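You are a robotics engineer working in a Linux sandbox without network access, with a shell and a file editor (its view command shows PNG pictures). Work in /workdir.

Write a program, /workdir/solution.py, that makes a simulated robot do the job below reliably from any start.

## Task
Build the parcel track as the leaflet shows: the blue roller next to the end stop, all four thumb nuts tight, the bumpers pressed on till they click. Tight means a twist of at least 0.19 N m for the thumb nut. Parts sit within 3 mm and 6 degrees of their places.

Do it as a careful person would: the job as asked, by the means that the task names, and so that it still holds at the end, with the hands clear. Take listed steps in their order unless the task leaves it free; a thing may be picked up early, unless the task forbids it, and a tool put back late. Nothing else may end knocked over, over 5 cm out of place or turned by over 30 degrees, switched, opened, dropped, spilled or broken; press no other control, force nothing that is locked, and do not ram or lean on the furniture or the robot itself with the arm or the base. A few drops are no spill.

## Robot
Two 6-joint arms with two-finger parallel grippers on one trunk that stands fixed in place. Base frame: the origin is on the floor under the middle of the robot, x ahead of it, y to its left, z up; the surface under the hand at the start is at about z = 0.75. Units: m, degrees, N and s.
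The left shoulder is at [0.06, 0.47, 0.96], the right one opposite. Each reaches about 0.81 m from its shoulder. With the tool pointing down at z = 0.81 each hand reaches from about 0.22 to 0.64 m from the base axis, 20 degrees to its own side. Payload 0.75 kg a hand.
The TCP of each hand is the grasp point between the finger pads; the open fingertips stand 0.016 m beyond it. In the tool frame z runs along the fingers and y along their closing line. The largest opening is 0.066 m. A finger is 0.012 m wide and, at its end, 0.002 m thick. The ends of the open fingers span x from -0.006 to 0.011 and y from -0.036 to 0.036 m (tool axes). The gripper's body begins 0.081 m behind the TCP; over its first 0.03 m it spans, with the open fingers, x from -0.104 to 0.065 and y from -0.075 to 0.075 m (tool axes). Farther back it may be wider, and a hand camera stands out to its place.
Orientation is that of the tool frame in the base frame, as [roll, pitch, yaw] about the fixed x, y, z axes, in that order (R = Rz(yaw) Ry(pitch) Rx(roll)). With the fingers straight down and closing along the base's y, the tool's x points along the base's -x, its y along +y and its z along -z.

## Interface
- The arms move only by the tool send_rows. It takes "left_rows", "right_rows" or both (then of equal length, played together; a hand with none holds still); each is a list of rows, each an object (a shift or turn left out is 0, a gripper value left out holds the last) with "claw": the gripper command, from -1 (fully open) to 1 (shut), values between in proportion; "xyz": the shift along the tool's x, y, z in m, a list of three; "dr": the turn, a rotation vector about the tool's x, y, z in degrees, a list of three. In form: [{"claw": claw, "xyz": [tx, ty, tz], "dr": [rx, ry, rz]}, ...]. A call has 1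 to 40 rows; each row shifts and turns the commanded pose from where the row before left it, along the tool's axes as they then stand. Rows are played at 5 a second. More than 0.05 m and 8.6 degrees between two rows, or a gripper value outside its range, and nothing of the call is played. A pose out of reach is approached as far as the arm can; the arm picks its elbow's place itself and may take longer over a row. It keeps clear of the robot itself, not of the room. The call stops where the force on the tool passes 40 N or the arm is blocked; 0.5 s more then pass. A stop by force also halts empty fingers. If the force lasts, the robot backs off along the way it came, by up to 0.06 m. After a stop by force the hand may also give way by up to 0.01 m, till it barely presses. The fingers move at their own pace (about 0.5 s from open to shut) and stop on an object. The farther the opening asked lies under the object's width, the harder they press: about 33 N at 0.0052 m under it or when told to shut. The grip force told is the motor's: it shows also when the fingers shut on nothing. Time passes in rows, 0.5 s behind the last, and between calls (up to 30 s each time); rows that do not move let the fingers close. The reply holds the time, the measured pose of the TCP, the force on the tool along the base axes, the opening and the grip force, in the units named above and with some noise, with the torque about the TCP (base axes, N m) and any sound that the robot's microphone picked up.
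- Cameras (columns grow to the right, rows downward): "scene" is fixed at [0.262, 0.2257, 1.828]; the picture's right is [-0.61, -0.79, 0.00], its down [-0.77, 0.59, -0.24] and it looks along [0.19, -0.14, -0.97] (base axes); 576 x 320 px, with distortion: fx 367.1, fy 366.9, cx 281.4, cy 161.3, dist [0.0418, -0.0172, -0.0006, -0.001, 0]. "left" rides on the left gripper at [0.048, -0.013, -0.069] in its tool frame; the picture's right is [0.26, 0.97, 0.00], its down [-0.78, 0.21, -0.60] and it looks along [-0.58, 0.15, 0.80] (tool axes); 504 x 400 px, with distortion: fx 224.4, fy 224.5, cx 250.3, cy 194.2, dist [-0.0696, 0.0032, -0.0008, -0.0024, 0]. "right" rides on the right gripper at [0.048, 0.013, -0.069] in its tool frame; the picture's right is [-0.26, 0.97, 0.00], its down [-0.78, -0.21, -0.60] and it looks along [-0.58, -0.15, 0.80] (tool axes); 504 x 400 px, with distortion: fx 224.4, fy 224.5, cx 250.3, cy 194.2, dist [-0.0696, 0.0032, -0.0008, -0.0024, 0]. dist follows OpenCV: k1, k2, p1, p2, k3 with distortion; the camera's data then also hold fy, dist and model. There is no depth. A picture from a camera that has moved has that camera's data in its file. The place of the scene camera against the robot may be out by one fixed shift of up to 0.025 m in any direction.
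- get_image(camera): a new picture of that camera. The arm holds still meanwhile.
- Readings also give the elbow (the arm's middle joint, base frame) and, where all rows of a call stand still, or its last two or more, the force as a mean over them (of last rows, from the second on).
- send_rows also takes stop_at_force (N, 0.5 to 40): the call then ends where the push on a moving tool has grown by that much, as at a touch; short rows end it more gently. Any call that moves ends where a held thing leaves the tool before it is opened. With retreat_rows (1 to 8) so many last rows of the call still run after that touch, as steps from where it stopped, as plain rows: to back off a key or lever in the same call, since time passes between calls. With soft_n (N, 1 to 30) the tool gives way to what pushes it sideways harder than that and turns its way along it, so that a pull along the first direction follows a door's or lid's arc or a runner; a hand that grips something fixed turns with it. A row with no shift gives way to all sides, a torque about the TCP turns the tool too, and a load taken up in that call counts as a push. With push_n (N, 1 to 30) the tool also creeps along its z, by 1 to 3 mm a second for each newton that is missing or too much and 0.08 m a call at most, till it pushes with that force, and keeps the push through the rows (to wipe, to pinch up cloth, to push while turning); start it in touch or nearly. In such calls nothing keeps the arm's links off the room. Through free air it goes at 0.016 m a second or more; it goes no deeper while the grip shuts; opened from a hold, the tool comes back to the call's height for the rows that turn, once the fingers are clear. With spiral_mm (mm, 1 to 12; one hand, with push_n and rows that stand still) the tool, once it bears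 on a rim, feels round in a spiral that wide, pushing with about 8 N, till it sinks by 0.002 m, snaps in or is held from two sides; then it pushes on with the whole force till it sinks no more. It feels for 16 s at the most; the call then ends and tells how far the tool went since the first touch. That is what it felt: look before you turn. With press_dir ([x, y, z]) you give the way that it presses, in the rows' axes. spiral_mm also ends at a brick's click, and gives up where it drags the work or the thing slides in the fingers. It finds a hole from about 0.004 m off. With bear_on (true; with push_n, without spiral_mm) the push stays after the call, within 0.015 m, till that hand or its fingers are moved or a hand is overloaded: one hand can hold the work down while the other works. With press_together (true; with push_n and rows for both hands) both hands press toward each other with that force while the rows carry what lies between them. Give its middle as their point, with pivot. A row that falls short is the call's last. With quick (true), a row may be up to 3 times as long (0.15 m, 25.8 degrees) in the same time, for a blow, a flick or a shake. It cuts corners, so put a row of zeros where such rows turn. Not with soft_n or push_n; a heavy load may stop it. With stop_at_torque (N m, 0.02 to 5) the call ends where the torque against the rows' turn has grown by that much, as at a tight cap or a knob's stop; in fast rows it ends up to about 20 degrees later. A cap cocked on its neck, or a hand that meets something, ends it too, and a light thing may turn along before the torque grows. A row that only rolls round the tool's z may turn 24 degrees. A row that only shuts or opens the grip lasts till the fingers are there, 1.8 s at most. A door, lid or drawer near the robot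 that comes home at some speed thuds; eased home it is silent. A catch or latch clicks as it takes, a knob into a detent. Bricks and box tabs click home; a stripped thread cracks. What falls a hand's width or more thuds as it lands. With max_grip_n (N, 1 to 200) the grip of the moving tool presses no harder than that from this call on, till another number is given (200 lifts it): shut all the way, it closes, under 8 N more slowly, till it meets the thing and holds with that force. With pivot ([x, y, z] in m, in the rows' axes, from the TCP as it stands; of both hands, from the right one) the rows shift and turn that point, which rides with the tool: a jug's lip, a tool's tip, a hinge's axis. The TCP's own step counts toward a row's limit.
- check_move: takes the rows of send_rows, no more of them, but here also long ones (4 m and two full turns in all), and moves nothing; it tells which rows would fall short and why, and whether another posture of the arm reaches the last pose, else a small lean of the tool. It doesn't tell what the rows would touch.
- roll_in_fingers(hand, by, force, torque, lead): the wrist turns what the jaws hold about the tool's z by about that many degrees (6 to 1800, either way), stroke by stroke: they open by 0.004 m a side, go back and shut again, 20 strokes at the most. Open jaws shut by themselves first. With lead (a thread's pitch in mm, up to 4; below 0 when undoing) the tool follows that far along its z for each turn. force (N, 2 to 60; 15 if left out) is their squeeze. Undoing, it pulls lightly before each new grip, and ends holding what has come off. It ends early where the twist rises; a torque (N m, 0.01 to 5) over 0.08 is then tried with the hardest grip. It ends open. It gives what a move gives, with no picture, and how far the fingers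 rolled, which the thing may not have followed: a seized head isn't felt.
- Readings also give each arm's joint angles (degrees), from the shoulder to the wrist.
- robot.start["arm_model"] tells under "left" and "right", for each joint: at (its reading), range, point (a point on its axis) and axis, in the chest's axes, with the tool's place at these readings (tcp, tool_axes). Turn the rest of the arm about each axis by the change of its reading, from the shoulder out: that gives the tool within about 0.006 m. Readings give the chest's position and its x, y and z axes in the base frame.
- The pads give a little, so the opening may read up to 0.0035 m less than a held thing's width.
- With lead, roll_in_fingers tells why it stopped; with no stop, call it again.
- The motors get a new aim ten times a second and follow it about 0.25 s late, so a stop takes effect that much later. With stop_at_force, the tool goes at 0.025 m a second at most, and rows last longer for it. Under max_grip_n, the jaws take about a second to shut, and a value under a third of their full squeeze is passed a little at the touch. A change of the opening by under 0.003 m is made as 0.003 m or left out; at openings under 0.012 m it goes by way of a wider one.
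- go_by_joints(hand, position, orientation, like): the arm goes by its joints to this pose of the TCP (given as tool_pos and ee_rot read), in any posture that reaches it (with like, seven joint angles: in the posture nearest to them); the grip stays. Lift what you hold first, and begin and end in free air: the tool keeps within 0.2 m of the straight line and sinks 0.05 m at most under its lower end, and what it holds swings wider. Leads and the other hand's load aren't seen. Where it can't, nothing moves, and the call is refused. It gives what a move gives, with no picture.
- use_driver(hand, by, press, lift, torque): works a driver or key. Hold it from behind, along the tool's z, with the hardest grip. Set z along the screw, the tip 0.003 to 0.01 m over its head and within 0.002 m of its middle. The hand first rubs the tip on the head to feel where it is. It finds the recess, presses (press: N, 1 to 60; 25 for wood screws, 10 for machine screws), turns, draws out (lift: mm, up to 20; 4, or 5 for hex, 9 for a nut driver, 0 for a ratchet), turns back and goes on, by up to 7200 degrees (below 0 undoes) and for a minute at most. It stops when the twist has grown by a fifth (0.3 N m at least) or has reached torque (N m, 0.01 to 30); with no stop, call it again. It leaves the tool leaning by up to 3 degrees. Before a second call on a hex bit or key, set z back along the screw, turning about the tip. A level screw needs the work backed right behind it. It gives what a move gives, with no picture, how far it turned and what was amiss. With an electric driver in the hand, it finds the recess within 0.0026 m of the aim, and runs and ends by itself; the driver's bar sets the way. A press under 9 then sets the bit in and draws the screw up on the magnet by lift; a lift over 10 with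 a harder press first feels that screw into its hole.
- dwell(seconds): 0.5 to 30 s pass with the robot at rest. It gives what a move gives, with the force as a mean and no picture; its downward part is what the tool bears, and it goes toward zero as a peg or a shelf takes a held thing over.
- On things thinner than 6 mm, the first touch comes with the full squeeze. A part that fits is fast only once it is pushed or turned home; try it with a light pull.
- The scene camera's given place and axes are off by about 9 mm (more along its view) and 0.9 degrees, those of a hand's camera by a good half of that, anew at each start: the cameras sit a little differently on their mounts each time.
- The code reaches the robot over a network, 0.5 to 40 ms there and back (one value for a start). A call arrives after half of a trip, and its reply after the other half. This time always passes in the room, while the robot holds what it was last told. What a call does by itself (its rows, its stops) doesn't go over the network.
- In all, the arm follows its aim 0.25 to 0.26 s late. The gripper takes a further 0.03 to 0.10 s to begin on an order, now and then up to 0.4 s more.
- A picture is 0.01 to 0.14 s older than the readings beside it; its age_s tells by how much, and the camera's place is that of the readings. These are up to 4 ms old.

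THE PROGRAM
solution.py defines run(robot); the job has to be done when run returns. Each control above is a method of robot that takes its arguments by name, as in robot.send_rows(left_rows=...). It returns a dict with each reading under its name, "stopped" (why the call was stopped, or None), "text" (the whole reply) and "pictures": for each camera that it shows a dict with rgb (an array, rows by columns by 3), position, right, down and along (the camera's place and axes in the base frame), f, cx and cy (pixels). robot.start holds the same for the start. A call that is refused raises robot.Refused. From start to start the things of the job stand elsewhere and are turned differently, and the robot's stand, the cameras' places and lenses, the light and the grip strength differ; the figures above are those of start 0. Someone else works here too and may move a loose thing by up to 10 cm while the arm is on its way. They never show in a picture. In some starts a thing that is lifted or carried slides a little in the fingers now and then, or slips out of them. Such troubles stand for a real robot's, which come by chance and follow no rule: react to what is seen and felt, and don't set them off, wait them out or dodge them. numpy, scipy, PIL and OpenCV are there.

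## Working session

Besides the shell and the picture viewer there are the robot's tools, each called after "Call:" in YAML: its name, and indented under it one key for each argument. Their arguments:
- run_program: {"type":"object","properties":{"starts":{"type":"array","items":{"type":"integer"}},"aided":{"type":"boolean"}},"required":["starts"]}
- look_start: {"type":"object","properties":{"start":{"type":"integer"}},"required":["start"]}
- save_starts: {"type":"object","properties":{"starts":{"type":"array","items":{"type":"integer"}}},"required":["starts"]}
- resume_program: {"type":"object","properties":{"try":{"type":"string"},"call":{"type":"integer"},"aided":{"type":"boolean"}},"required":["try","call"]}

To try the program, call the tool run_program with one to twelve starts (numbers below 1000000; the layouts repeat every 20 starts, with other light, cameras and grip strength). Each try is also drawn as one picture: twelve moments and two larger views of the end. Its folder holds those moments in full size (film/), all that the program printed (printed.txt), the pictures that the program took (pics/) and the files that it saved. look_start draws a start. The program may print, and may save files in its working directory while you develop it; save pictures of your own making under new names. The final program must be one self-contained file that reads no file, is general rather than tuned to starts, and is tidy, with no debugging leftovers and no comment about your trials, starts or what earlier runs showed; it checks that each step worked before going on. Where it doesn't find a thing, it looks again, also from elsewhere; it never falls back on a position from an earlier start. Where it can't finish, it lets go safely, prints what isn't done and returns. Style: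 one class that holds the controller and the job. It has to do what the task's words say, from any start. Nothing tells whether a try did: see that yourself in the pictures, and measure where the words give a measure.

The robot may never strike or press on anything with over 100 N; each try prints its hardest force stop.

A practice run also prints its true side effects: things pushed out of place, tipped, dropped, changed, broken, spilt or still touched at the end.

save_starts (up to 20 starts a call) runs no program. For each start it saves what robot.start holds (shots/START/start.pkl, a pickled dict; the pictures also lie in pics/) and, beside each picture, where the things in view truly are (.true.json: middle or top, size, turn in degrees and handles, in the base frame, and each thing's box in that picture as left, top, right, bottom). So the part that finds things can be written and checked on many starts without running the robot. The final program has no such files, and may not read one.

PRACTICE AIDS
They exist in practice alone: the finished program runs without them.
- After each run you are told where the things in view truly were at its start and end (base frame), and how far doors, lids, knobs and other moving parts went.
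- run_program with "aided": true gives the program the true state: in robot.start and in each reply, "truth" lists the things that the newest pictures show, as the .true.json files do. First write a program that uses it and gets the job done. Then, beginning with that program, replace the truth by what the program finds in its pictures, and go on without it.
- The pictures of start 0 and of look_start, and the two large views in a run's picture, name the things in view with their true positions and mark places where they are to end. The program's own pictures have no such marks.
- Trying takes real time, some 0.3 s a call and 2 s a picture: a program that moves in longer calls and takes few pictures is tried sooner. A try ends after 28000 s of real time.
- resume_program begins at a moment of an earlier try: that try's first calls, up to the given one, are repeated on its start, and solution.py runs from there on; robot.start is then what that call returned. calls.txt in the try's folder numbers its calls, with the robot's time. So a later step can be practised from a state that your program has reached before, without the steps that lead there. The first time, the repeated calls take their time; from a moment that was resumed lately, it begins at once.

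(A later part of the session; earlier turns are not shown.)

```bash
cd /workdir && cat src/e_core.py
```

```text
# ---------------------------------------------------------------- controller and job

SLACK = np.radians([0.1, 0.15, 0.2, 0.35, 0.3, 0.35])
SLIP, SHOVE = spread((5, 0.5, 4), (1, 8, 1)), spread((6, 6, 0.2), (0.2, 0.2, 5))
ASKEW = spread((3, 3, 7), 3)
LINE_OF_SIGHT = unit((-0.3, 0, 1))
CELL, MARGINS = 0.0015, (0.0015, 0.003, 0.006, 0.012)
MAP_CORNER, MAP_SHAPE = np.array([0.0, -0.75]), (680, 1000)


class ParcelTrack:
    """Builds the parcel track.

    One Kalman filter holds the errors of both arms and of all cameras together with the poses of the frame and
    the parts; every picture is matched against the parts' edges and refines it. The arms are driven joint by
    joint with their friction allowed for. A step that fails raises RuntimeError."""

    def __init__(self, robot):
        self.robot = robot
        self.bodies, self.cov = {}, np.zeros((0, 0))
        self.q, self.aim, self.command, self.opening, self.claw, self.mount = {}, {}, {}, {}, {}, {}
        self.bias = {hand: np.zeros((2, 6)) for hand in HANDS}
        self.held, self.adrift = dict.fromkeys(HANDS), dict.fromkeys(HANDS, False)
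        self.heard, self.mirages, self.frame_seen = "", [], False
        self.bench = bench_solids()
        self.read(robot.start)
        for hand in HANDS:
            given = make_view(robot.start["pictures"][hand])["given"]
            self.mount[hand] = inverse(self.reading(robot.start, hand)) @ given
            self.add(hand + " base", None, shoulder(hand), spread(2, 0.3))
            self.add(hand, hand + " base", None, np.diag(np.r_[np.radians([1.5, 1.5, 1.5, 3, 2, 3.5]), SLACK] ** 2), offset=np.zeros(12))
            self.add(hand + " camera", hand, self.mount[hand], spread(4.5, 0.4))
            self.claw[hand] = -1.0
        self.add("scene camera", None, make_view(robot.start["pictures"]["scene"])["given"], spread(12, 0.8))
        self.add("frame", None, pose((0.55, 0, RAIL_TOP)), np.zeros((6, 6)), solids=frame_solids())

    # ------------------------------------------------------------ where things are

    def add(self, name, parent, T, cov, **more):
        span = slice(len(self.cov), len(self.cov) + len(cov))
        self.cov = block_diag(self.cov, cov)
        self.bodies[name] = dict(parent=parent, pose=T, span=span, **more)

    def put(self, name, parent, T, mm, degrees, axes=np.eye(3)):
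        """Forget what was known of a part; it is now at T on parent, give or take so much along the axes."""
        body, P = self.bodies[name], self.where(parent)
        cov = spread(mm, degrees, P[:3, :3].T @ axes)
        spins = KINDS[body["kind"]]["spins"] if "kind" in body else None
        if spins is not None:
            axis = P[:3, :3].T @ T[:3, :3] @ spins
            keep = block_diag(np.eye(3), np.eye(3) - np.outer(axis, axis))
            cov = keep @ cov @ keep
        self.cov[body["span"]] = self.cov[:, body["span"]] = 0
        self.cov[body["span"], body["span"]] = cov
        body.update(parent=parent, pose=inverse(P) @ T)

    def locate(self, name):
        """A body's pose in the room, and how the filter's errors move it."""
        if name is None:
            return np.eye(4), np.zeros((6, len(self.cov)))
        body = self.bodies[name]
        P, G = self.locate(body["parent"])
        local, own = body["pose"], np.eye(6)
        if name in HANDS:
            local, J = chain(self.q[name] + self.offset(name))
            own = np.hstack([J, J])
        T = P @ local
        G = lever(T[:3, 3] - P[:3, 3]) @ G
        G[:, body["span"]] += block_diag(P[:3, :3], P[:3, :3]) @ own
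        return T, G

    def where(self, name):
        return self.locate(name)[0]

    def offset(self, hand):
        return self.bodies[hand]["offset"].reshape(2, 6).sum(0)

    def tool_at(self, hand, q):
        return self.bodies[hand + " base"]["pose"] @ chain(q + self.offset(hand))[0]

    def solve(self, hand, T):
        """The joint readings at which the tool truly is at T, or None."""
        q = joints_for(inverse(self.bodies[hand + " base"]["pose"]) @ T)
        if q is not None:
            q = q - self.offset(hand)
            if (q > JOINT_RANGE[0]).all() and (q < JOINT_RANGE[1]).all():
                return q

    def reach(self, hand, T, slack=0.004):
        """The joint readings for T or, where that is just out of reach, for a pose a little nearer."""
        inward = unit((shoulder(hand)[:3, 3] - T[:3, 3] + WRIST * T[:3, 2]) * (1, 1, 0))
        for shift in np.linspace(0, slack, 26):
            q = self.solve(hand, pose(shift * inward) @ T)
            if q is not None:
                return q
        raise RuntimeError(f"the {hand} arm cannot reach there")

    def parts(self, *kinds):
        return [name for name, body in self.bodies.items()
                if body.get("kind") in (kinds or KINDS) and not body.get("lost")]

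    def ends(self, name):
        """The two points of a part, in its own axes, at which it meets the frame."""
        return np.outer((-1, 1), EX) * min(STUD_Y, KINDS[self.bodies[name]["kind"]]["size"][0] / 2)

    def things(self, without=()):
        names = [name for name in ["frame"] + self.parts() if name not in without]
        return [(self.bodies[name]["solids"], self.where(name)) for name in names]

    def gripper(self, hand):
        return finger(1, self.opening[hand]) + finger(-1, self.opening[hand]) + palm(hand)

    def jostle(self):
        """The frame stands loose, so that work on it may have moved it a little."""
        span = self.bodies["frame"]["span"]
        self.cov[span, span] += spread((0.4, 0.4, 0), (0, 0, 0.12))

    # ------------------------------------------------------------ seeing

    def picture(self, eye):
        """A new picture, with a mask over what the grippers hide."""
        view = make_view(self.robot.get_image(camera=eye)["pictures"][eye])
        if eye in HANDS:
            self.follow(eye, self.q[eye], view["given"] @ inverse(self.mount[eye]))
        view.update(name=eye + " camera", robot=np.zeros(view["rgb"].shape[:2], np.uint8),
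                    grippers=[(self.gripper(hand), self.where(hand)) for hand in HANDS])
        to_camera = inverse(self.where(view["name"]))
        for solids, T in view["grippers"]:
            for solid in solids:
                corners = carry(to_camera @ T, solid["hull"])
                if (corners[:, 2] > 0.004).all() or len(solid["hull"]) > 8:
                    pixels = project(view, corners[corners[:, 2] > 0.004])
                    if len(pixels) > 2:
                        cv2.fillConvexPoly(view["robot"], cv2.convexHull(np.clip(pixels, -9000, 9000).astype(np.int32)), 1)
        view["robot"] = cv2.dilate(view["robot"], disc(4))
        return view

    def measure(self, view, name, least=0.4, doubt=None, solids=None, others=None):
        """Match a body's edges in a picture and let the filter learn from it; tells the share that matched.

        doubt is the covariance of a slip or shove, which is believed only where it explains more edges."""
        (camera, Gc), (T, Gt), body = self.locate(view["name"]), self.locate(name), self.bodies[name]
        H, span = Gt - lever(T[:3, 3] - camera[:3, 3]) @ Gc, body["span"]
        prior = H @ self.cov @ H.T + spread(0.15, 0.05)
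        view.pop("blind", None)
        if others is None:
            others = self.things([name]) + [(self.bench, self.where("frame"))] + view["grippers"]
            if body["parent"] not in HANDS:
                view["blind"] = view["robot"]
        targets, shifted = [(solids or body["solids"], T)], False
        fit = align(view, camera, targets, others, T[:3, 3], prior)
        if doubt is not None:
            wide = prior + H[:, span] @ doubt @ H[:, span].T
            rival = align(view, camera, targets, others, T[:3, 3], wide)
            shifted = rival["share"] > fit["share"] + 0.12 and rival["count"] > fit["count"] + 6
            fit, prior = (rival, wide) if shifted else (fit, prior)
        view.update(fit=fit, shifted=shifted)
        if fit["share"] < least or fit["count"] < 14:
            return 0.0
        if shifted:
            self.cov[span, span] += doubt
        gain = self.cov @ H.T @ np.linalg.inv(prior)
        after = np.linalg.inv(np.linalg.inv(prior) + fit["information"])
        self.cov -= gain @ (prior - after) @ gain.T
        self.cov = (self.cov + self.cov.T) / 2
        change = gain @ fit["twist"]
        for body in self.bodies.values():
            if "offset" in body:
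                body["offset"] += change[body["span"]]
            else:
                body["pose"] = motion(change[body["span"]], body["pose"][:3, 3]) @ body["pose"]
        return fit["share"]

    def look(self, eye, name=None, wary=True):
        """Take a picture and measure the frame and a part in it; tells how much of the part matched."""
        view = self.picture(eye)
        self.measure(view, "frame")
        self.frame_seen |= view["fit"]["share"] > 0.33
        doubt = None if not wary else SLIP if name in self.held.values() else SHOVE
        return name and self.measure(view, name, doubt=doubt)

    # ------------------------------------------------------------ moving

    @staticmethod
    def reading(reply, hand):
        return pose(reply[hand + "_tool_pos"],
                    Rotation.from_euler("xyz", reply[hand + "_ee_rot"], degrees=True).as_matrix())

    def follow(self, hand, q, T):
        """Take over joint readings, sharpened by the finer reading T of the tool's pose."""
        tool, J = chain(q)
        weight = np.array([1 / 0.00012] * 3 + [1 / 0.0007] * 3)
        miss = difference(inverse(shoulder(hand)) @ T, tool)
        q = q + np.linalg.lstsq(np.vstack([J * weight[:, None], np.eye(6) / 0.0007]),
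                                np.r_[miss * weight, np.zeros(6)], rcond=None)[0]
        if hand in self.bodies:
            body = self.bodies[hand]
            slack = slice(body["span"].start + 6, body["span"].stop)
            fade = np.exp(-np.linalg.norm(q - self.q[hand]) / np.radians(40))
            body["offset"][6:] *= fade
            self.cov[slack] *= fade
            self.cov[:, slack] *= fade
            self.cov[slack, slack] += (1 - fade ** 2) * np.diag(SLACK ** 2)
        self.q[hand] = q

    def read(self, reply):
        for hand in HANDS:
            q = np.radians(np.delete(reply[hand + "_joint angles"], 2)) * SENSE[hand]
            self.follow(hand, q, self.reading(reply, hand))
            self.opening[hand] = reply[hand + "_opening"]
        self.last = reply
        self.heard += "".join(line for line in reply["text"].lower().splitlines() if "heard" in line)

    def band(self, hand, q):
        return friction_band(q) + self.bias[hand]

    def jump(self, hand, q):
        """Go by joints, which also tells anew what the arm is commanded to."""
        aim = q - self.band(hand, q).mean(0)
        T = shoulder(hand) @ chain(aim)[0]
        self.read(self.robot.go_by_joints(
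            hand=hand, position=T[:3, 3].tolist(), like=np.insert(np.degrees(aim) * SENSE[hand], 2, 0).tolist(),
            orientation=Rotation.from_matrix(T[:3, :3]).as_euler("xyz", degrees=True).tolist()))
        self.believe(hand, aim)
        self.adrift[hand] = False

    def believe(self, hand, aim):
        self.aim[hand], self.command[hand] = aim, chain(aim)[0]

    def send(self, hand, aims, claws=None, free=True):
        """Play joint commands as rows, one or more for each, rounded as the robot rounds them.

        Being stopped is a failure only where the way should have been free."""
        rows, aim, T = [], self.aim[hand], self.command[hand]
        for goal, claw in zip(aims, claws or [None] * len(aims)):
            goal = np.r_[goal[:2], max(goal[2], STRAIGHTEST), goal[3:]]
            whole = difference(chain(goal)[0], chain(aim)[0])
            n = int(max(np.linalg.norm(whole[:3]) / 0.044, np.linalg.norm(whole[3:]) / 0.14)) + 1
            self.claw[hand] = float(self.claw[hand] if claw is None else claw)
            for aim in np.linspace(aim, goal, n + 1)[1:]:
                step = inverse(T) @ chain(aim)[0] if np.abs(whole).max() > 1e-9 else np.eye(4)
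                xyz, dr = np.round(step[:3, 3], 4), np.round(np.degrees(rotvec(step[:3, :3])), 2)
                T = T @ motion(np.r_[xyz, np.radians(dr)])
                rows.append(dict(xyz=xyz.tolist(), dr=dr.tolist(), claw=self.claw[hand]))
        for first in range(0, len(rows), 40):
            self.read(self.robot.send_rows(**{hand + "_rows": rows[first:first + 40]}))
            self.adrift[hand] |= bool(self.last["stopped"]) or "out of reach" in self.last["text"]
            if self.last["stopped"]:
                self.believe(hand, self.q[hand])
                if free:
                    raise RuntimeError(f"the {hand} arm was stopped: {self.last['stopped']}")
                return
        self.aim[hand], self.command[hand] = aim, T

    def lead(self, hand, path, start=None, aim=None):
        """Commands that drag the joints along a path against their friction, and the way each moved last."""
        at = self.q[hand] if start is None else start
        aim, way, aims = self.aim[hand] if aim is None else aim, np.zeros(6), []
        for q in path:
            moves = np.abs(q - at) > DEAD_ZONE
            turned = np.where(moves, np.sign(q - at), way)
            low, high = self.band(hand, q)
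            lag = np.where(turned > 0, low, high)
            ready = np.where(turned != way, at - lag, aim)
            if len(path) > 1 and not aims and np.abs(ready - aim).max() > 0.004:
                aims.append(ready)
            at, way = np.where(moves, q, at), turned
            aim = np.where(way != 0, at - lag, aim)
            aims.append(aim)
        return aims, way

    def drive(self, hand, path, free=True, claw=None, pause=0):
        """Follow a path of joint readings, after so many rows' pause for the fingers. In free air, the miss tells
        the joints' friction or, once the robot has cut a command short, what the arm is commanded to."""
        aims, way = self.lead(hand, path)
        aims = [self.aim[hand]] * pause + aims + aims[-1:]
        self.send(hand, aims, [claw] * len(aims), free)
        miss = (self.q[hand] - path[-1]) * (way != 0)
        if free and self.adrift[hand]:
            self.believe(hand, self.aim[hand] + 0.8 * miss)
        elif free and np.degrees(path[-1][2]) > STRAIGHT + 22:
            self.bias[hand] += np.clip(miss, -0.009, 0.009) * np.where(way > 0, [[0.3], [0.12]], [[0.12], [0.3]])
            self.bias[hand] = np.clip(self.bias[hand], -0.03, 0.03)

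    def line(self, hand, A, B, step):
        """Joint readings along the straight way from pose A to pose B."""
        twist = difference(B, A)
        n = int(max(np.linalg.norm(twist[:3]), 0.2 * np.linalg.norm(twist[3:])) / step) + 1
        path = [self.solve(hand, motion(twist * s, A[:3, 3]) @ A) for s in np.arange(1, n) / n]
        return [q for q in path if q is not None] + [self.reach(hand, B)]

    def glide(self, hand, T, step=0.008, free=True, claw=None):
        self.drive(hand, self.line(hand, self.where(hand), T, step), free, claw)

    def miss(self, hand, T):
        """How far the fingers, or the ends of what they hold, are from where they would be with the tool at T."""
        points, name = 0.03 * np.array([EX, -EX, EY, -EY]), self.held[hand]
        if name:
            points = carry(self.bodies[name]["pose"], self.ends(name))
        return np.linalg.norm((carry(T, points) - carry(self.where(hand), points)) * (1, 1, 0.3), axis=1).max()

    def settle(self, hand, T, tolerance=0.0012, tries=5):
        """Correct the tool's pose till it is at T."""
        for _ in range(tries):
            if self.miss(hand, T) > tolerance:
                self.glide(hand, T, 0.005)

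    def press(self, hand, newtons):
        """Bear down on what the hand is blocked by, and ease what it feels of a sideways push."""
        felt = np.r_[self.last[hand + "_contact_force"], self.last[hand + "_torque"]]
        excess = (felt - np.r_[newtons * EZ, 0, 0, 0]) * (0.6, 0.6, 1, 0.3, 0.3, 0.3)
        aims = list(self.aim[hand] + np.outer((0.35, 0.7, 1, 1), chain(self.q[hand])[1].T @ excess / STIFFNESS))
        self.send(hand, aims, free=False)

    def relax(self, hand):
        """Stop bearing on anything, without moving."""
        self.send(hand, [self.q[hand] - self.band(hand, self.q[hand]).mean(0)] * 2, free=False)

    def comes_up(self, hand):
        """Whether the hand, with what it holds, follows a light pull upward."""
        low = self.where(hand)[2, 3]
        self.glide(hand, raised(self.where(hand), 0.005), 0.003, free=False)
        return self.where(hand)[2, 3] > low + 0.002

    def jaws(self, hand, opening):
        self.send(hand, [self.aim[hand]] * 3, [claw_for(opening)] * 3)

    # ------------------------------------------------------------ keeping clear

    def relief(self, without=()):
        """Height maps of all that stands on the bench, grown by each of the margins."""
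        without = [*without, *self.held.values()]
        behind = MAP_CORNER[0] + CELL * np.arange(MAP_SHAPE[0]) - self.where("frame")[0, 3]
        profile = np.interp(behind, [0.121, 0.122, 0.151, 0.153, 0.175, 0.28], [0, 0.027, 0.027, 0.105, 0.105, 0.4])
        heights = np.repeat(MAT_TOP + profile[:, None], MAP_SHAPE[1], 1).astype(np.float32)
        for solids, T in self.things(without):
            for solid in solids:
                cells = (carry(T, solid["hull"])[:, :2] - MAP_CORNER) / CELL
                (i, j), (k, m) = np.clip([cells.min(0), cells.max(0) + 2], 0, MAP_SHAPE).astype(int)
                spots = np.moveaxis(np.mgrid[i:k, j:m], 0, -1).reshape(-1, 2) * CELL + MAP_CORNER
                eye = np.r_[T[:2, 3], 100.0]
                rays = np.c_[spots - eye[:2], np.full(len(spots), RAIL_TOP - 100)] / (100 - RAIL_TOP)
                tops = 100 - cast([([solid], T)], eye, rays)[0].reshape(k - i, m - j)
                heights[i:k, j:m] = np.maximum(heights[i:k, j:m], tops)
        return np.stack([cv2.dilate(heights, disc(round(margin / CELL))) + margin for margin in MARGINS], -1)

    @staticmethod
    def intrusion(relief, points):
        """How deep the points reach into each margin."""
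        i, j = np.clip(np.round((points[:, :2] - MAP_CORNER) / CELL).astype(int), 0, np.subtract(MAP_SHAPE, 1)).T
        return np.maximum(relief[i, j] - points[:, 2:], 0).max(0)

    @staticmethod
    def fingers_skin(opening):
        one = FINGER_SKIN + (0, opening / 2, 0)
        return np.vstack([one, one * (1, -1, 1)])

    def effort(self, hand, T, relief=None, opening=0.066):
        """How awkward a tool pose is: stretched arm, strained wrist, tight space. Infinite where it won't do."""
        q = self.solve(hand, T)
        if q is None:
            return np.inf
        bend, roll, pitch, twist = np.degrees(q[2:]) - (STRAIGHT, 0, 0, 0)
        if bend < 19.5 or pitch < 12 or abs(twist) > 160 or abs(roll) > 135:
            return np.inf
        cost = (max(0, 45 - bend) / 18) ** 2 + (max(0, 28 - bend) / 2.5) ** 2
        cost += (max(0, 40 - pitch) / 15) ** 2 + (twist / 140) ** 6 + (roll / 110) ** 4
        if T[0, 3] < TRUNK_FRONT + 0.16:
            points = carry(shoulder(hand) @ chain(q)[0], np.vstack([PALM_SKIN[hand], self.fingers_skin(opening)[::9]]))
            clearance = np.maximum(points[:, 0] - TRUNK_FRONT, points[:, 2] - TRUNK_TOP).min()
            cost += (max(0, 0.02 - clearance) / 0.008) ** 2 if clearance > -0.005 else np.inf
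        if relief is not None:
            tips = self.intrusion(relief, carry(T, self.fingers_skin(opening)))
            body = self.intrusion(relief, carry(T, PALM_SKIN[hand]))
            if tips[0] > 0.0005 or body[1] > 0:
                return np.inf
            cost += np.minimum(tips / 0.003, 1) @ (0, 2, 0.4, 0) + np.minimum(body / 0.005, 1) @ (0, 0, 3, 1)
        return cost

    def travel(self, hand, T, claw=None):
        """Take the tool to T over everything in between, no higher than need be."""
        goal, start, relief, name = self.reach(hand, T, 0.01), self.where(hand), self.relief(), self.held[hand]
        cloud = [self.fingers_skin(self.opening[hand])[::2], PALM_SKIN[hand]]
        if name:
            cloud.append(carry(self.bodies[name]["pose"], skin(self.bodies[name]["solids"], 0.005)))
        elif claw is not None:
            cloud.append(self.fingers_skin(0.033 * (1 - claw))[::2])
        cloud = np.vstack(cloud)

        def sweep(a, b):
            poses = [self.tool_at(hand, q) for q in np.linspace(a, b, 7)]
            size = sum(max(np.linalg.norm(d[:3]) / 0.03, np.linalg.norm(d[3:]) / 0.1)
                       for d in map(difference, poses[1:], poses))
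            n = int(1.15 * size) + 2
            return [a + (b - a) * (s - np.sin(2 * np.pi * s) / 12) for s in np.arange(1, n + 1) / n]

        for height in min(start[2, 3], T[2, 3]) + np.arange(0, 0.3, 0.012):
            first, second = (self.reach(hand, raised(A, max(0, height - A[2, 3])), 0.1) for A in (start, T))
            depth = np.array([self.intrusion(relief, carry(self.tool_at(hand, q), cloud))
                              for q in np.linspace(first, second, 2 * len(sweep(first, second)) + 1)])
            short = np.abs(second - first).max() < 0.12
            if not depth[:, 2 if short else 3].any():
                corners = [self.q[hand], first, second, goal]
                legs = [sweep(a, b) for a, b in zip(corners, corners[1:]) if np.abs(b - a).max() > 0.002]
                path = [q for leg in legs for q in leg + leg[-1:]] + [goal]
                return self.drive(hand, path, claw=claw)
        raise RuntimeError(f"the {hand} arm finds no free way")

    def home(self, hand):
        return pose((0.3, 0.56 * SIDE[hand], 0.95), turn(EZ, 15 * SIDE[hand]) @ DOWN)

    def at_home(self, hand):
        return np.linalg.norm(self.where(hand)[:3, 3] - self.home(hand)[:3, 3]) < 0.05

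    def park(self, hand):
        if not self.at_home(hand):
            self.travel(hand, self.home(hand))
        if self.adrift[hand]:
            self.jump(hand, self.solve(hand, self.home(hand)))
```

```bash
cd /workdir && sed -n 1,250p src/f_job.py
```

```text
    # ------------------------------------------------------------ finding things

    def find_fingers(self, hand):
        """Find out how the hand camera sits against the fingers."""
        for attempt, opening in enumerate((0.066, 0.04, 0.066, 0.05, 0.066, 0.04)):
            if attempt in (2, 4):
                self.jump(hand, self.solve(hand, self.home(hand) @ pose(rotation=turn(EY, -12 * attempt))))
            self.jaws(hand, opening)
            view = self.picture(hand)
            backdrop = [([box((-9, 9), (-9, 9), (0.3, 0.4), "table", edges=False)], self.where(hand))]
            tips = [finger(side, self.opening[hand])[0] for side in (1, -1)]
            share = self.measure(view, hand, 0.75, solids=tips, others=backdrop)
            if share and attempt % 2:
                return self.jaws(hand, 0.066)
        raise RuntimeError(f"the {hand} camera does not show its fingers")

    def gaze(self, hand, target, distance, heading, pitch):
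        """The tool pose from which the hand camera looks at a point past the fingertips."""
        R = turn(EZ, heading) @ turn(EY, -pitch) @ DOWN
        return pose(target - R @ (self.mount[hand][:3, 3] + distance * LINE_OF_SIGHT), R)

    def scan(self, view, solids, height, region, yaws, cell=0.002):
        camera = self.where(view["name"])
        return search(view, camera, solids, height, region, yaws, view["robot"], cell)

    def find_frame(self):
        """Find the frame from above or, failing that, with a hand camera."""
        frame = self.bodies["frame"]
        for eye in ("scene", "scene", "left", "right"):
            if eye in HANDS:
                self.jump(eye, self.solve(eye, pose((0.36, 0.1 * SIDE[eye], 1.05), DOWN)))
            view = self.picture(eye)
            region = ((0.35, 0.75), (-0.25, 0.25))
            found = False
            for _, T in self.scan(view, frame["solids"], RAIL_TOP, region, range(-15, 16, 3), 0.004)[:3]:
                if not found:
                    self.put("frame", None, T, (15, 15, 0.2), (0.05, 0.05, 1.5))
                    found = self.measure(view, "frame", 0.4)
            if eye in HANDS:
                self.jump(eye, self.solve(eye, self.home(eye)))
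            if found:
                return
        raise RuntimeError("the frame is nowhere to be seen")

    def face(self, hand, target, distance, axis=EZ, without=()):
        """Point the hand camera at something, across a level axis if one is given, from where the arm is at ease
        and clear of the other hand. Tells the pose taken, which differs from those without, or None."""
        relief, tool, gripper = self.relief(), self.where(other(hand)), self.gripper(other(hand))
        cloud, options = np.vstack([self.fingers_skin(0.066)[::6], PALM_SKIN[hand][::2]]), []
        for more, heading, pitch in itertools.product(np.arange(5) * 0.03, range(-120, 121, 12), range(0, 61, 10)):
            T = self.gaze(hand, target, distance + more, heading, pitch)
            ray = T[:3, :3] @ LINE_OF_SIGHT
            if SIDE[hand] * ray[1] < 0.2 and all(ray @ U[:3, :3] @ LINE_OF_SIGHT < 0.9 for U in without):
                cost = 30 * more + 9 * (ray[:2] @ axis[:2]) ** 2 + 25 * (ray[2] + 0.65) ** 2
                options.append((cost + self.effort(hand, T), T))
        for cost, T in sorted(options, key=cheapest):
            if np.isfinite(cost) and self.effort(hand, T, relief) < self.effort(hand, T) + 0.5:
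                way = [self.tool_at(hand, q) for q in np.linspace(self.solve(hand, T), self.q[hand], 8)[:5]]
                if all(gap(gripper, carry(inverse(raised(tool, height)) @ U, cloud)) > 0.03
                       for U in way for height in (0, -0.04, 0.02)):
                    self.travel(hand, T, claw=-1)
                    return T

    def spot(self, view, kinds=tuple(KINDS), region=None):
        """Enter the parts of these kinds that show in a picture and that are not known yet."""
        from_above = view["name"] == "scene camera"
        if region is None:
            region = self.where("frame")[:2, 3:] + ((-0.262, 0.11), (-0.44, 0.44))
        for kind in sorted(kinds, key=["stop", "guide", "blue", "steel", "bumper", "nut"].index):
            shape = KINDS[kind]
            if len(self.parts(kind)) == shape["count"]:
                continue
            yaws = [0] if shape["spins"] is EZ else range(0, 180, 5 if kind == "guide" else 10)
            for score, T in self.scan(view, shape["solids"], MAT_TOP + shape["size"][2] / 2, region, yaws, 0.0025):
                refuted = from_above and any(k == kind and np.linalg.norm(T[:3, 3] - at) < 0.015 for k, at in self.mirages)
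                if score < (shape["score"] if from_above else 0.45) or len(self.parts(kind)) == shape["count"]:
                    break
                if not refuted and not self.taken(kind, T):
                    name = self.enter(kind, T)
                    if not from_above:
                        self.bodies[name]["lost"] = not self.measure(view, name)
                    elif kind != "steel":
                        self.measure(view, name)

    def taken(self, kind, T):
        """Whether a part at T would lie where something else is known to be."""
        spine = carry(T, np.outer(np.linspace(-0.4, 0.4, 9), EX) * KINDS[kind]["size"][0])
        sizes = [(0.168, 0.4, 0)] + [KINDS[self.bodies[name]["kind"]]["size"] for name in self.parts()]
        return any((np.abs(carry(inverse(level(U, "frame")), spine)[:, :2]) < np.array(size[:2]) / 2 + 0.008).all(1).any()
                   for (_, U), size in zip(self.things(), sizes))

    def enter(self, kind, T):
        name = next((name for name, body in self.bodies.items() if body.get("kind") == kind and body["lost"]),
                    f"{kind} {len(self.parts(kind)) + 1}")
        if name not in self.bodies:
            self.add(name, None, T, np.zeros((6, 6)), kind=kind, solids=KINDS[kind]["solids"])
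        self.bodies[name].update(lost=False, fitted=False)
        self.put(name, None, T, (7, 7, 0.3), (0.3, 0.3, 4))
        return name

    def learn_arm(self, hand):
        """Look at the frame from several sides, which tells the arm's errors."""
        F, side, seen = self.where("frame"), SIDE[hand], 0
        for x, y, distance, heading, pitch in ((-0.03, 0.03, 0.3, -15, 10), (-0.04, 0.08, 0.2, -55, 5),
                                               (-0.02, 0.1, 0.18, 10, 35), (-0.04, 0.02, 0.17, -45, 40),
                                               (-0.06, 0.13, 0.16, -95, 25)):
            T = self.gaze(hand, carry(F, (x, side * y, 0)), distance, side * heading, pitch)
            while self.effort(hand, T) > 3 and T[0, 3] > 0.2:
                T = pose((-0.015, 0.008 * side, 0)) @ T
            if self.solve(hand, T) is not None:
                self.travel(hand, T)
                view = self.picture(hand)
                seen += bool(self.measure(view, "frame", 0.45))
        if seen < 2:
            raise RuntimeError(f"the {hand} camera cannot make out the frame")

    def prepare(self):
        for hand in HANDS:
            self.jump(hand, self.solve(hand, self.home(hand)))
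        for hand in HANDS:
            self.find_fingers(hand)
        self.find_frame()
        for hand in HANDS[::-1]:
            self.learn_arm(hand)
            self.park(hand)
        self.spot(self.picture("scene"))

    # ------------------------------------------------------------ picking and placing

    def grasps(self, kind, passing=False, roll=0):
        """Grasps to choose from, the easiest first; for passing a part on, only such as leave room on it."""
        offsets = dict(stop=(0, 0.025, 0.05), guide=(0, 0.025, 0.045, 0.065), nut=(0,), bumper=(0,)).get(
            kind, (0, 0.012, 0.024, 0.036))
        rises = dict(steel=(0, 0.003), blue=(0, 0.003), nut=(0, 0.003, 0.006)).get(kind, (0,))
        leans = [*range(0, 45, 5), *np.arange(45, 59, 2.5)] if KINDS[kind]["spins"] is EZ else range(0, 51, 10)
        options = [((lean / 35) ** 2 + (offset / 0.03) ** 2 + rise / 0.003,
                    raised(grasp(kind, lean, -offset - (kind == "nut") * rise / 3, r), rise))
                   for lean in leans for offset in offsets for rise in rises for r in {roll, -roll}
                   if not passing or (lean >= 20 and offset >= offsets[2])]
        return sorted(options, key=cheapest)

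    def room(self, kind, G=np.eye(4)):
        """The opening with which the fingers come to a part and leave it."""
        return self.width(kind, G) + (0.008 if KINDS[kind]["spins"] is EX else 0.011)

    @staticmethod
    def width(kind, G):
        """How wide a part is between the fingers of a grasp."""
        size = KINDS[kind]["size"]
        return size[1] if KINDS[kind]["spins"] is not None else size[1] * abs(G[1, 1]) + size[2] * abs(G[2, 1])

    def stance(self, hand, kind, T, G, relief):
        """The least awkward way for a hand with grasp G to have a part at T: its effort, and the part's pose."""
        options, opening = [], self.room(kind, G)
        for S in variants(kind):
            cost = self.effort(hand, T @ S @ G, None, opening) + (np.arccos(np.clip(S[2, 2], -1, 1)) / 0.4) ** 2
            if np.isfinite(cost) and self.solve(hand, T @ S @ raised(G, 0.035)) is not None:
                options.append((cost, T @ S))
        best = (np.inf, None)
        for cost, U in sorted(options, key=cheapest):
            if cost < best[0]:
                cost += self.effort(hand, U @ G, relief, opening) - self.effort(hand, U @ G, None, opening)
                best = min(best, (cost, U), key=cheapest)
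        return best

    def plan(self, hand, name, places, **which):
        """The best grasp for having a part at all of these places: its effort, itself, and the part's first pose."""
        kind, relief, best = self.bodies[name]["kind"], self.relief([name]), (np.inf, None, None)
        for cost, G in self.grasps(kind, **which):
            for T in places[::-1]:
                if cost < best[0]:
                    more, U = self.stance(hand, kind, T, G, relief)
                    cost += more
            if cost < best[0]:
                best = (cost, G, U)
        return best

    def lying(self, name):
        return level(self.where(name), self.bodies[name]["kind"])

    def axis(self, name):
        """The direction of a long part's length, or of a round part's bore."""
        return self.where(name)[:3, 2 if KINDS[self.bodies[name]["kind"]]["spins"] is EZ else 0]

    def holds(self, hand, name):
        width = self.width(self.bodies[name]["kind"], inverse(self.where(name)) @ self.where(hand))
        return width - 0.0045 < self.opening[hand] < width + 0.003

    def grip(self, hand, name, G, back):
        """From a look at a part, close in on it along back and take it with grasp G."""
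        opening = self.room(self.bodies[name]["kind"], G)
        self.glide(hand, self.where(name) @ pose(0.022 * back) @ G, claw=claw_for(opening))
        self.settle(hand, self.where(name) @ pose(0.022 * back) @ G, 0.0015)
        self.glide(hand, self.where(name) @ G, 0.005)
        self.settle(hand, self.where(name) @ G, 0.0012, 3)
        self.jaws(hand, 0)
        if not self.holds(hand, name):
            if self.opening[hand] < 0.002 and self.bodies[name]["parent"] is None:
                self.mirages.append((self.bodies[name]["kind"], self.where(name)[:3, 3]))
            self.jaws(hand, opening)
            self.glide(hand, self.where(name) @ pose(0.035 * back) @ G)
            raise RuntimeError(f"the grip on {name} failed")

    def seize(self, hand, name, G, U):
        """Go to a part that is at U, look at it, from the side too if it shows badly, and shut the fingers on it."""
        body, poses = self.bodies[name], []
        body["pose"] = inverse(self.where(body["parent"])) @ U
        self.travel(hand, U @ raised(G, 0.035), claw=-1)
        seen = self.look(hand, name)
        while seen < 0.5 and len(poses) < 2:
            T = self.face(hand, self.where(name)[:3, 3], 0.16, self.axis(name), poses)
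            if T is None:
                break
            poses.append(T)
            seen = max(seen, self.look(hand, name))
        if not seen:
            body["lost"] = True
            self.mirages.append((body["kind"], U[:3, 3]))
            raise RuntimeError(f"{name} is not where it was")
        if self.miss(hand, self.where(name) @ raised(G, 0.035)) > 0.012:
            self.travel(hand, self.where(name) @ raised(G, 0.035))
            self.look(hand, name)
        self.grip(hand, name, G, EZ)

    def pick(self, hand, name, G, U):
        if self.bodies[name]["parent"] is None:
            self.bodies[name]["rest"] = U
        self.seize(hand, name, G, U)
        self.attach(hand, name)
        self.glide(hand, raised(self.where(hand), 0.03))

    def meeting(self, giver, name, grip, G):
        """Where a long part can pass from grasp grip to the other hand's grasp G: the effort, the part's pose,
        and the turn between the two hands' ideas of its axes."""
        kind, relief, best = self.bodies[name]["kind"], self.relief([name]), (np.inf, None, None)
        facing = turn(EZ, 180 * (G[0, 3] * grip[0, 3] > 0))
        cloud = np.vstack([self.fingers_skin(0.066), self.fingers_skin(self.room(kind, G)), PALM_SKIN[other(giver)]])
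        gripper = finger(1, self.width(kind, grip)) + finger(-1, self.width(kind, grip)) + palm(giver)
        spins = []
        for spin in range(-80, 81, 10) if KINDS[kind]["spins"] is EX else [0]:
            S = pose(rotation=facing @ turn(EX, spin))
            clearance = min(gap(gripper, carry(inverse(grip) @ S @ G @ pose((0, 0, -back)), cloud))
                            for back in (0, 0.02, 0.04))
            spins += [(max(0, 0.025 - clearance) / 0.005, S)] * int(clearance > 0.008)
        surface = skin(KINDS[kind]["solids"], 0.008)
        for yaw, y, height, x, roll in itertools.product((0, -20, 20), (0, -0.07, 0.07), (0.05, 0.07, 0.09),
                                                         (0.13, 0.17, 0.22), range(-50, 51, 10)):
            R = turn(EZ, yaw + 90 * SIDE[giver] * np.sign(grip[0, 3])) @ turn(EX, roll)
            H = pose((self.where("frame")[0, 3] - x, y, MAT_TOP + height), R)
            base = 15 * height + abs(yaw) / 30 + abs(y) * 7 + 3 * (H @ grip)[2, 1] ** 2
```

```bash
cd /workdir && sed -n 251,470p src/f_job.py
```

```text
            if base < best[0] and not self.intrusion(relief, carry(H, surface)).any():
                base += self.effort(giver, H @ grip, relief, 0.05)
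                for cost, S in spins:
                    cost += base + 3 * (H @ S @ G)[2, 1] ** 2
                    if cost < best[0]:
                        best = min(best, (cost + self.effort(other(giver), H @ S @ G, relief, 0.05), H, S),
                                   key=cheapest)
        return best

    def hand_over(self, giver, taker, name, G):
        """Pass a long part from hand to hand, low over the mat; G is the taker's grasp."""
        body = self.bodies[name]
        grip = inverse(body["pose"])
        cost, H, S = self.meeting(giver, name, grip, G)
        if H is None:
            raise RuntimeError(f"the hands cannot meet to pass {name} on")
        self.travel(giver, H @ grip)
        self.look(giver, name)
        body["pose"] = body["pose"] @ S
        hover = self.where(name) @ G @ pose((0, 0, -0.04))
        self.travel(taker, pose((0, 0.07 * SIDE[taker], 0)) @ hover, claw=-1)
        self.glide(taker, hover, 0.015)
        if not self.look(taker, name):
            self.glide(taker, pose((0, 0.07 * SIDE[taker], 0)) @ hover, 0.015)
            raise RuntimeError(f"{name} does not show in the other hand")
        self.grip(taker, name, G, -G[:3, 2])
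        self.jaws(giver, self.opening[giver] + 0.018)
        self.held[giver] = None
        self.attach(taker, name)
        self.glide(giver, self.where(giver) @ pose((0, 0, -0.035)))
        self.glide(giver, pose((0, 0.07 * SIDE[giver], 0.01)) @ self.where(giver), 0.02)
        self.park(giver)

    def fetch(self, name, goal, hands=HANDS):
        """Get a part into a hand that can bring it to the goal, and tell which that is."""
        kind, here = self.bodies[name]["kind"], self.lying(name)
        direct = {hand: self.plan(hand, name, [here, goal]) for hand in hands}
        hand = min(hands, key=lambda h: direct[h][0])
        ways = [(direct[hand][0], hand, None)]
        if direct[hand][0] > 4 and KINDS[kind]["spins"] is not EZ:
            for giver, taker in (HANDS, HANDS[::-1]):
                first = self.plan(giver, name, [here], passing=True)
                for roll in (0, 43) if kind == "guide" and first[1] is not None else (0,):
                    second = self.plan(taker, name, [goal], passing=True, roll=roll)
                    cost = first[0] / 2 + second[0] + roll / 15
                    if cost < min(ways, key=cheapest)[0]:
                        cost += self.meeting(giver, name, first[1], second[1])[0] / 3
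                        ways.append((cost, taker, (giver, first, second)))
        cost, hand, passing = min(ways, key=cheapest)
        if not np.isfinite(cost):
            raise RuntimeError(f"neither hand can bring {name} to its place")
        picker, first = passing[:2] if passing else (hand, direct[hand])
        self.park(other(picker))
        self.pick(picker, name, *first[1:])
        if passing:
            self.hand_over(picker, hand, name, passing[2][1])
        return hand

    def attach(self, hand, name):
        """The fingers have shut on a part, which centres it and squares it to them."""
        tool = self.where(hand)
        local = inverse(tool) @ self.where(name)
        along = self.axis(name) @ tool[:3, :3]
        square = Rotation.align_vectors([along * (1, 0, 1)], [along])[0].as_matrix()
        local = pose(local[:3, 3] * (1, 0, 1), square @ local[:3, :3])
        self.put(name, hand, tool @ local, (1.2, 0.4, 1.2), (0.8, 2, 0.8), tool[:3, :3])
        self.held[hand] = name

    def release(self, hand, name, parent, T):
        """Let go of a part that is to come to rest at T, and draw back."""
        kind, G = self.bodies[name]["kind"], inverse(self.bodies[name]["pose"])
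        up = unit(np.cross(self.where(name)[:3, 0], self.where(hand)[:3, 1])) if KINDS[kind]["spins"] is not EZ else EZ
        self.relax(hand)
        self.jaws(hand, self.room(kind, G))
        self.held[hand] = None
        self.put(name, parent, T, 1.5, 1.2)
        self.glide(hand, pose(0.035 * up * np.sign(up[2])) @ self.where(hand), 0.006)

    def line_up(self, hand, name, seat, entry, U=None):
        """Bring a held part just over its seat; returns the tool's pose for a shift of the part from that seat.

        The other hand's camera comes to watch a long part from the side."""
        body = self.bodies[name]
        for relief in (self.relief(), self.relief() - 0.004, None):
            if U is None:
                U = self.stance(hand, body["kind"], self.where("frame") @ seat, inverse(body["pose"]), relief)[1]
        if U is None:
            raise RuntimeError(f"the {hand} hand cannot bring {name} to its place")
        turned = inverse(self.where("frame")) @ U

        def over(height, aside=(0, 0)):
            return self.where("frame") @ pose((*aside, height)) @ turned @ inverse(body["pose"])

        self.travel(hand, over(entry + 0.016))
        if KINDS[body["kind"]]["spins"] is not EZ:
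            self.face(other(hand), self.landmark(other(hand), name, seat), 0.17, self.axis(name))
        self.frame_seen = False
        for attempt in range(3):
            self.watch(hand, name)
            if self.miss(hand, over(entry + 0.006)) < 0.002:
                break
            if not attempt:
                self.settle(hand, over(entry + 0.013), 0.003, 1)
            self.glide(hand, over(entry + 0.006), 0.005)
            self.settle(hand, over(entry + 0.006))
        if not self.frame_seen:
            raise RuntimeError("the frame is not where it was")
        return over

    def landmark(self, hand, name, seat):
        """The point to look at when a part goes into its seat: its middle or, of a guide, the hand's own end."""
        own_end = SIDE[hand] * STUD_Y * (self.bodies[name]["kind"] == "guide")
        return carry(self.where("frame"), seat[:3, 3] + (0, own_end, 0.01))

    def watch(self, hand, name, touched=False):
        """Look how a held part sits in the fingers and over the frame; a touch may have turned it in them."""
        if not self.holds(hand, name):
            raise RuntimeError(f"{name} has slipped out of the {hand} hand")
        body, attended = self.bodies[name], not self.at_home(other(hand))
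        if touched or attended:
            swing = lever(body["pose"][:3, 3] - (0, 0, 0.011))
            play = spread((1, 0, 0.7) if attended else (0.3, 0, 0.3), (0, 2 if touched else 1, 0))
            self.cov[body["span"], body["span"]] += swing @ play @ swing.T
        from_aside = attended and self.look(other(hand), name)
        self.look(hand, name, wary=not from_aside)

    def ends_over(self, name, seat):
        """Where a part's two ends are from the middle of its seat, in the frame's axes."""
        return carry(inverse(self.where("frame")) @ self.where(name), self.ends(name)) - seat[:3, 3]

    def height_over(self, name, seat):
        return self.ends_over(name, seat)[:, 2].max()

    def lower(self, hand, name, seat, over, height, aside):
        """Whether a held part goes down to a height over its seat."""
        self.glide(hand, over(height - 0.0045, aside), 0.004, free=False)
        self.watch(hand, name, touched=True)
        return self.height_over(name, seat) < height

    def thread(self, hand, name, seat, entry, heights):
        """Lower a held part into its seat by stages. Where it lands on the rim, lift it and try a little aside;
        a part that spans the rails also gives way to the rail on which one end has caught."""
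        over, shift = self.line_up(hand, name, seat, entry), 0.0
        spans = self.bodies[name]["kind"] in ("steel", "blue", "stop")
        for attempt in range(14):
            aside = beside(attempt) * (0.3 if spans else 1, 1) + (shift, 0)
            self.settle(hand, over(entry + 0.004, aside), 0.001)
            if all(self.lower(hand, name, seat, over, height, aside * (height == heights[0])) for height in heights):
                return
            low, high = sorted(self.ends_over(name, seat), key=lambda end: end[2])
            if spans and high[2] > low[2] + 0.003:
                shift = np.clip(shift - 0.0011 * np.sign(high[0]), -0.003, 0.003)
            self.glide(hand, raised(self.where(hand), entry + 0.004 - (low[2] + high[2]) / 2), 0.005, free=False)
            self.glide(hand, over(entry + 0.008), 0.005)
            self.watch(hand, name, touched=True)
        raise RuntimeError(f"{name} does not go into its place")

    def sits(self, name, seat):
        """Whether both ends of a part are at their places in a seat."""
        ends = carry(inverse(seat) @ inverse(self.where("frame")) @ self.where(name), self.ends(name))
        if KINDS[self.bodies[name]["kind"]]["spins"] is EZ:
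            return np.linalg.norm(ends.mean(0)) < 0.004
        return (np.abs(np.abs(ends) - np.abs(self.ends(name))) < (0.004, 0.003, 0.0027)).all()

    def confirm(self, hand, name, seat):
        """See that a part sits in its seat, if need be from other sides too."""
        if not self.at_home(other(hand)):
            hand = other(hand)
        poses, seated = [], self.where("frame") @ seat
        for attempt in range(3):
            if attempt:
                self.park(other(hand))
                T = self.face(hand, self.landmark(hand, name, seat), 0.15, self.axis(name), poses)
                poses += [] if T is None else [T]
            view = self.picture(hand)
            self.measure(view, "frame")
            self.put(name, "frame", self.where("frame") @ seat, 1.0, 0.6)
            if self.measure(view, name, 0.45, ASKEW):
                seated = self.where(name)
                if self.sits(name, seat):
                    self.put(name, "frame", self.where("frame") @ seat, 1.0, 0.6)
                    self.bodies[name]["fitted"] = True
                    return
        self.put(name, "frame", seated, 3, 2)
        raise RuntimeError(f"{name} does not sit in its place")

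    def set_down(self, hand, name, next_grasp=None):
        """Lay a held part on a free spot of the mat, which suits the (hand, grasp) that is to take it next."""
        body, relief, best = self.bodies[name], self.relief(), (np.inf, None, 0)
        kind, G = body["kind"], inverse(body["pose"])
        shape = KINDS[kind]
        footprint = skin(shape["solids"], 0.005) * (1, 1, 0) + (0, 0, 0.0125 - shape["size"][2] / 2)
        spots = [self.where("frame") @ pose((x, y, MAT_TOP - RAIL_TOP + shape["size"][2] / 2), turn(EZ, 90))
                 for x in np.arange(-0.14, -0.25, -0.021) for y in np.arange(-0.24, 0.25, 0.04)]
        spots = [T for T in spots if not self.intrusion(relief, carry(T, footprint)).any()]
        for drop in (0, 0.006, 0.012, 0.02):
            for T in [body["rest"]] if kind == "stop" else spots:
                if best[1] is None or best[2] == drop:
                    cost, U = self.stance(hand, kind, raised(T, drop), G, relief)
                    if next_grasp and cost < best[0]:
                        cost += min(99, self.stance(next_grasp[0], kind, T, next_grasp[1], relief)[0])
                    best = min(best, (cost, U, drop), key=cheapest)
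        _, U, drop = best
        if U is None:
            raise RuntimeError(f"there is no room to put {name} down")
        self.travel(hand, raised(U, 0.03) @ G)
        self.watch(hand, name)
        self.glide(hand, raised(U, -0.002) @ inverse(body["pose"]), 0.004, free=False)
        self.release(hand, name, None, pose(np.r_[self.where(name)[:2, 3], U[2, 3] - drop], U[:3, :3]))
        self.look(hand, name)
```

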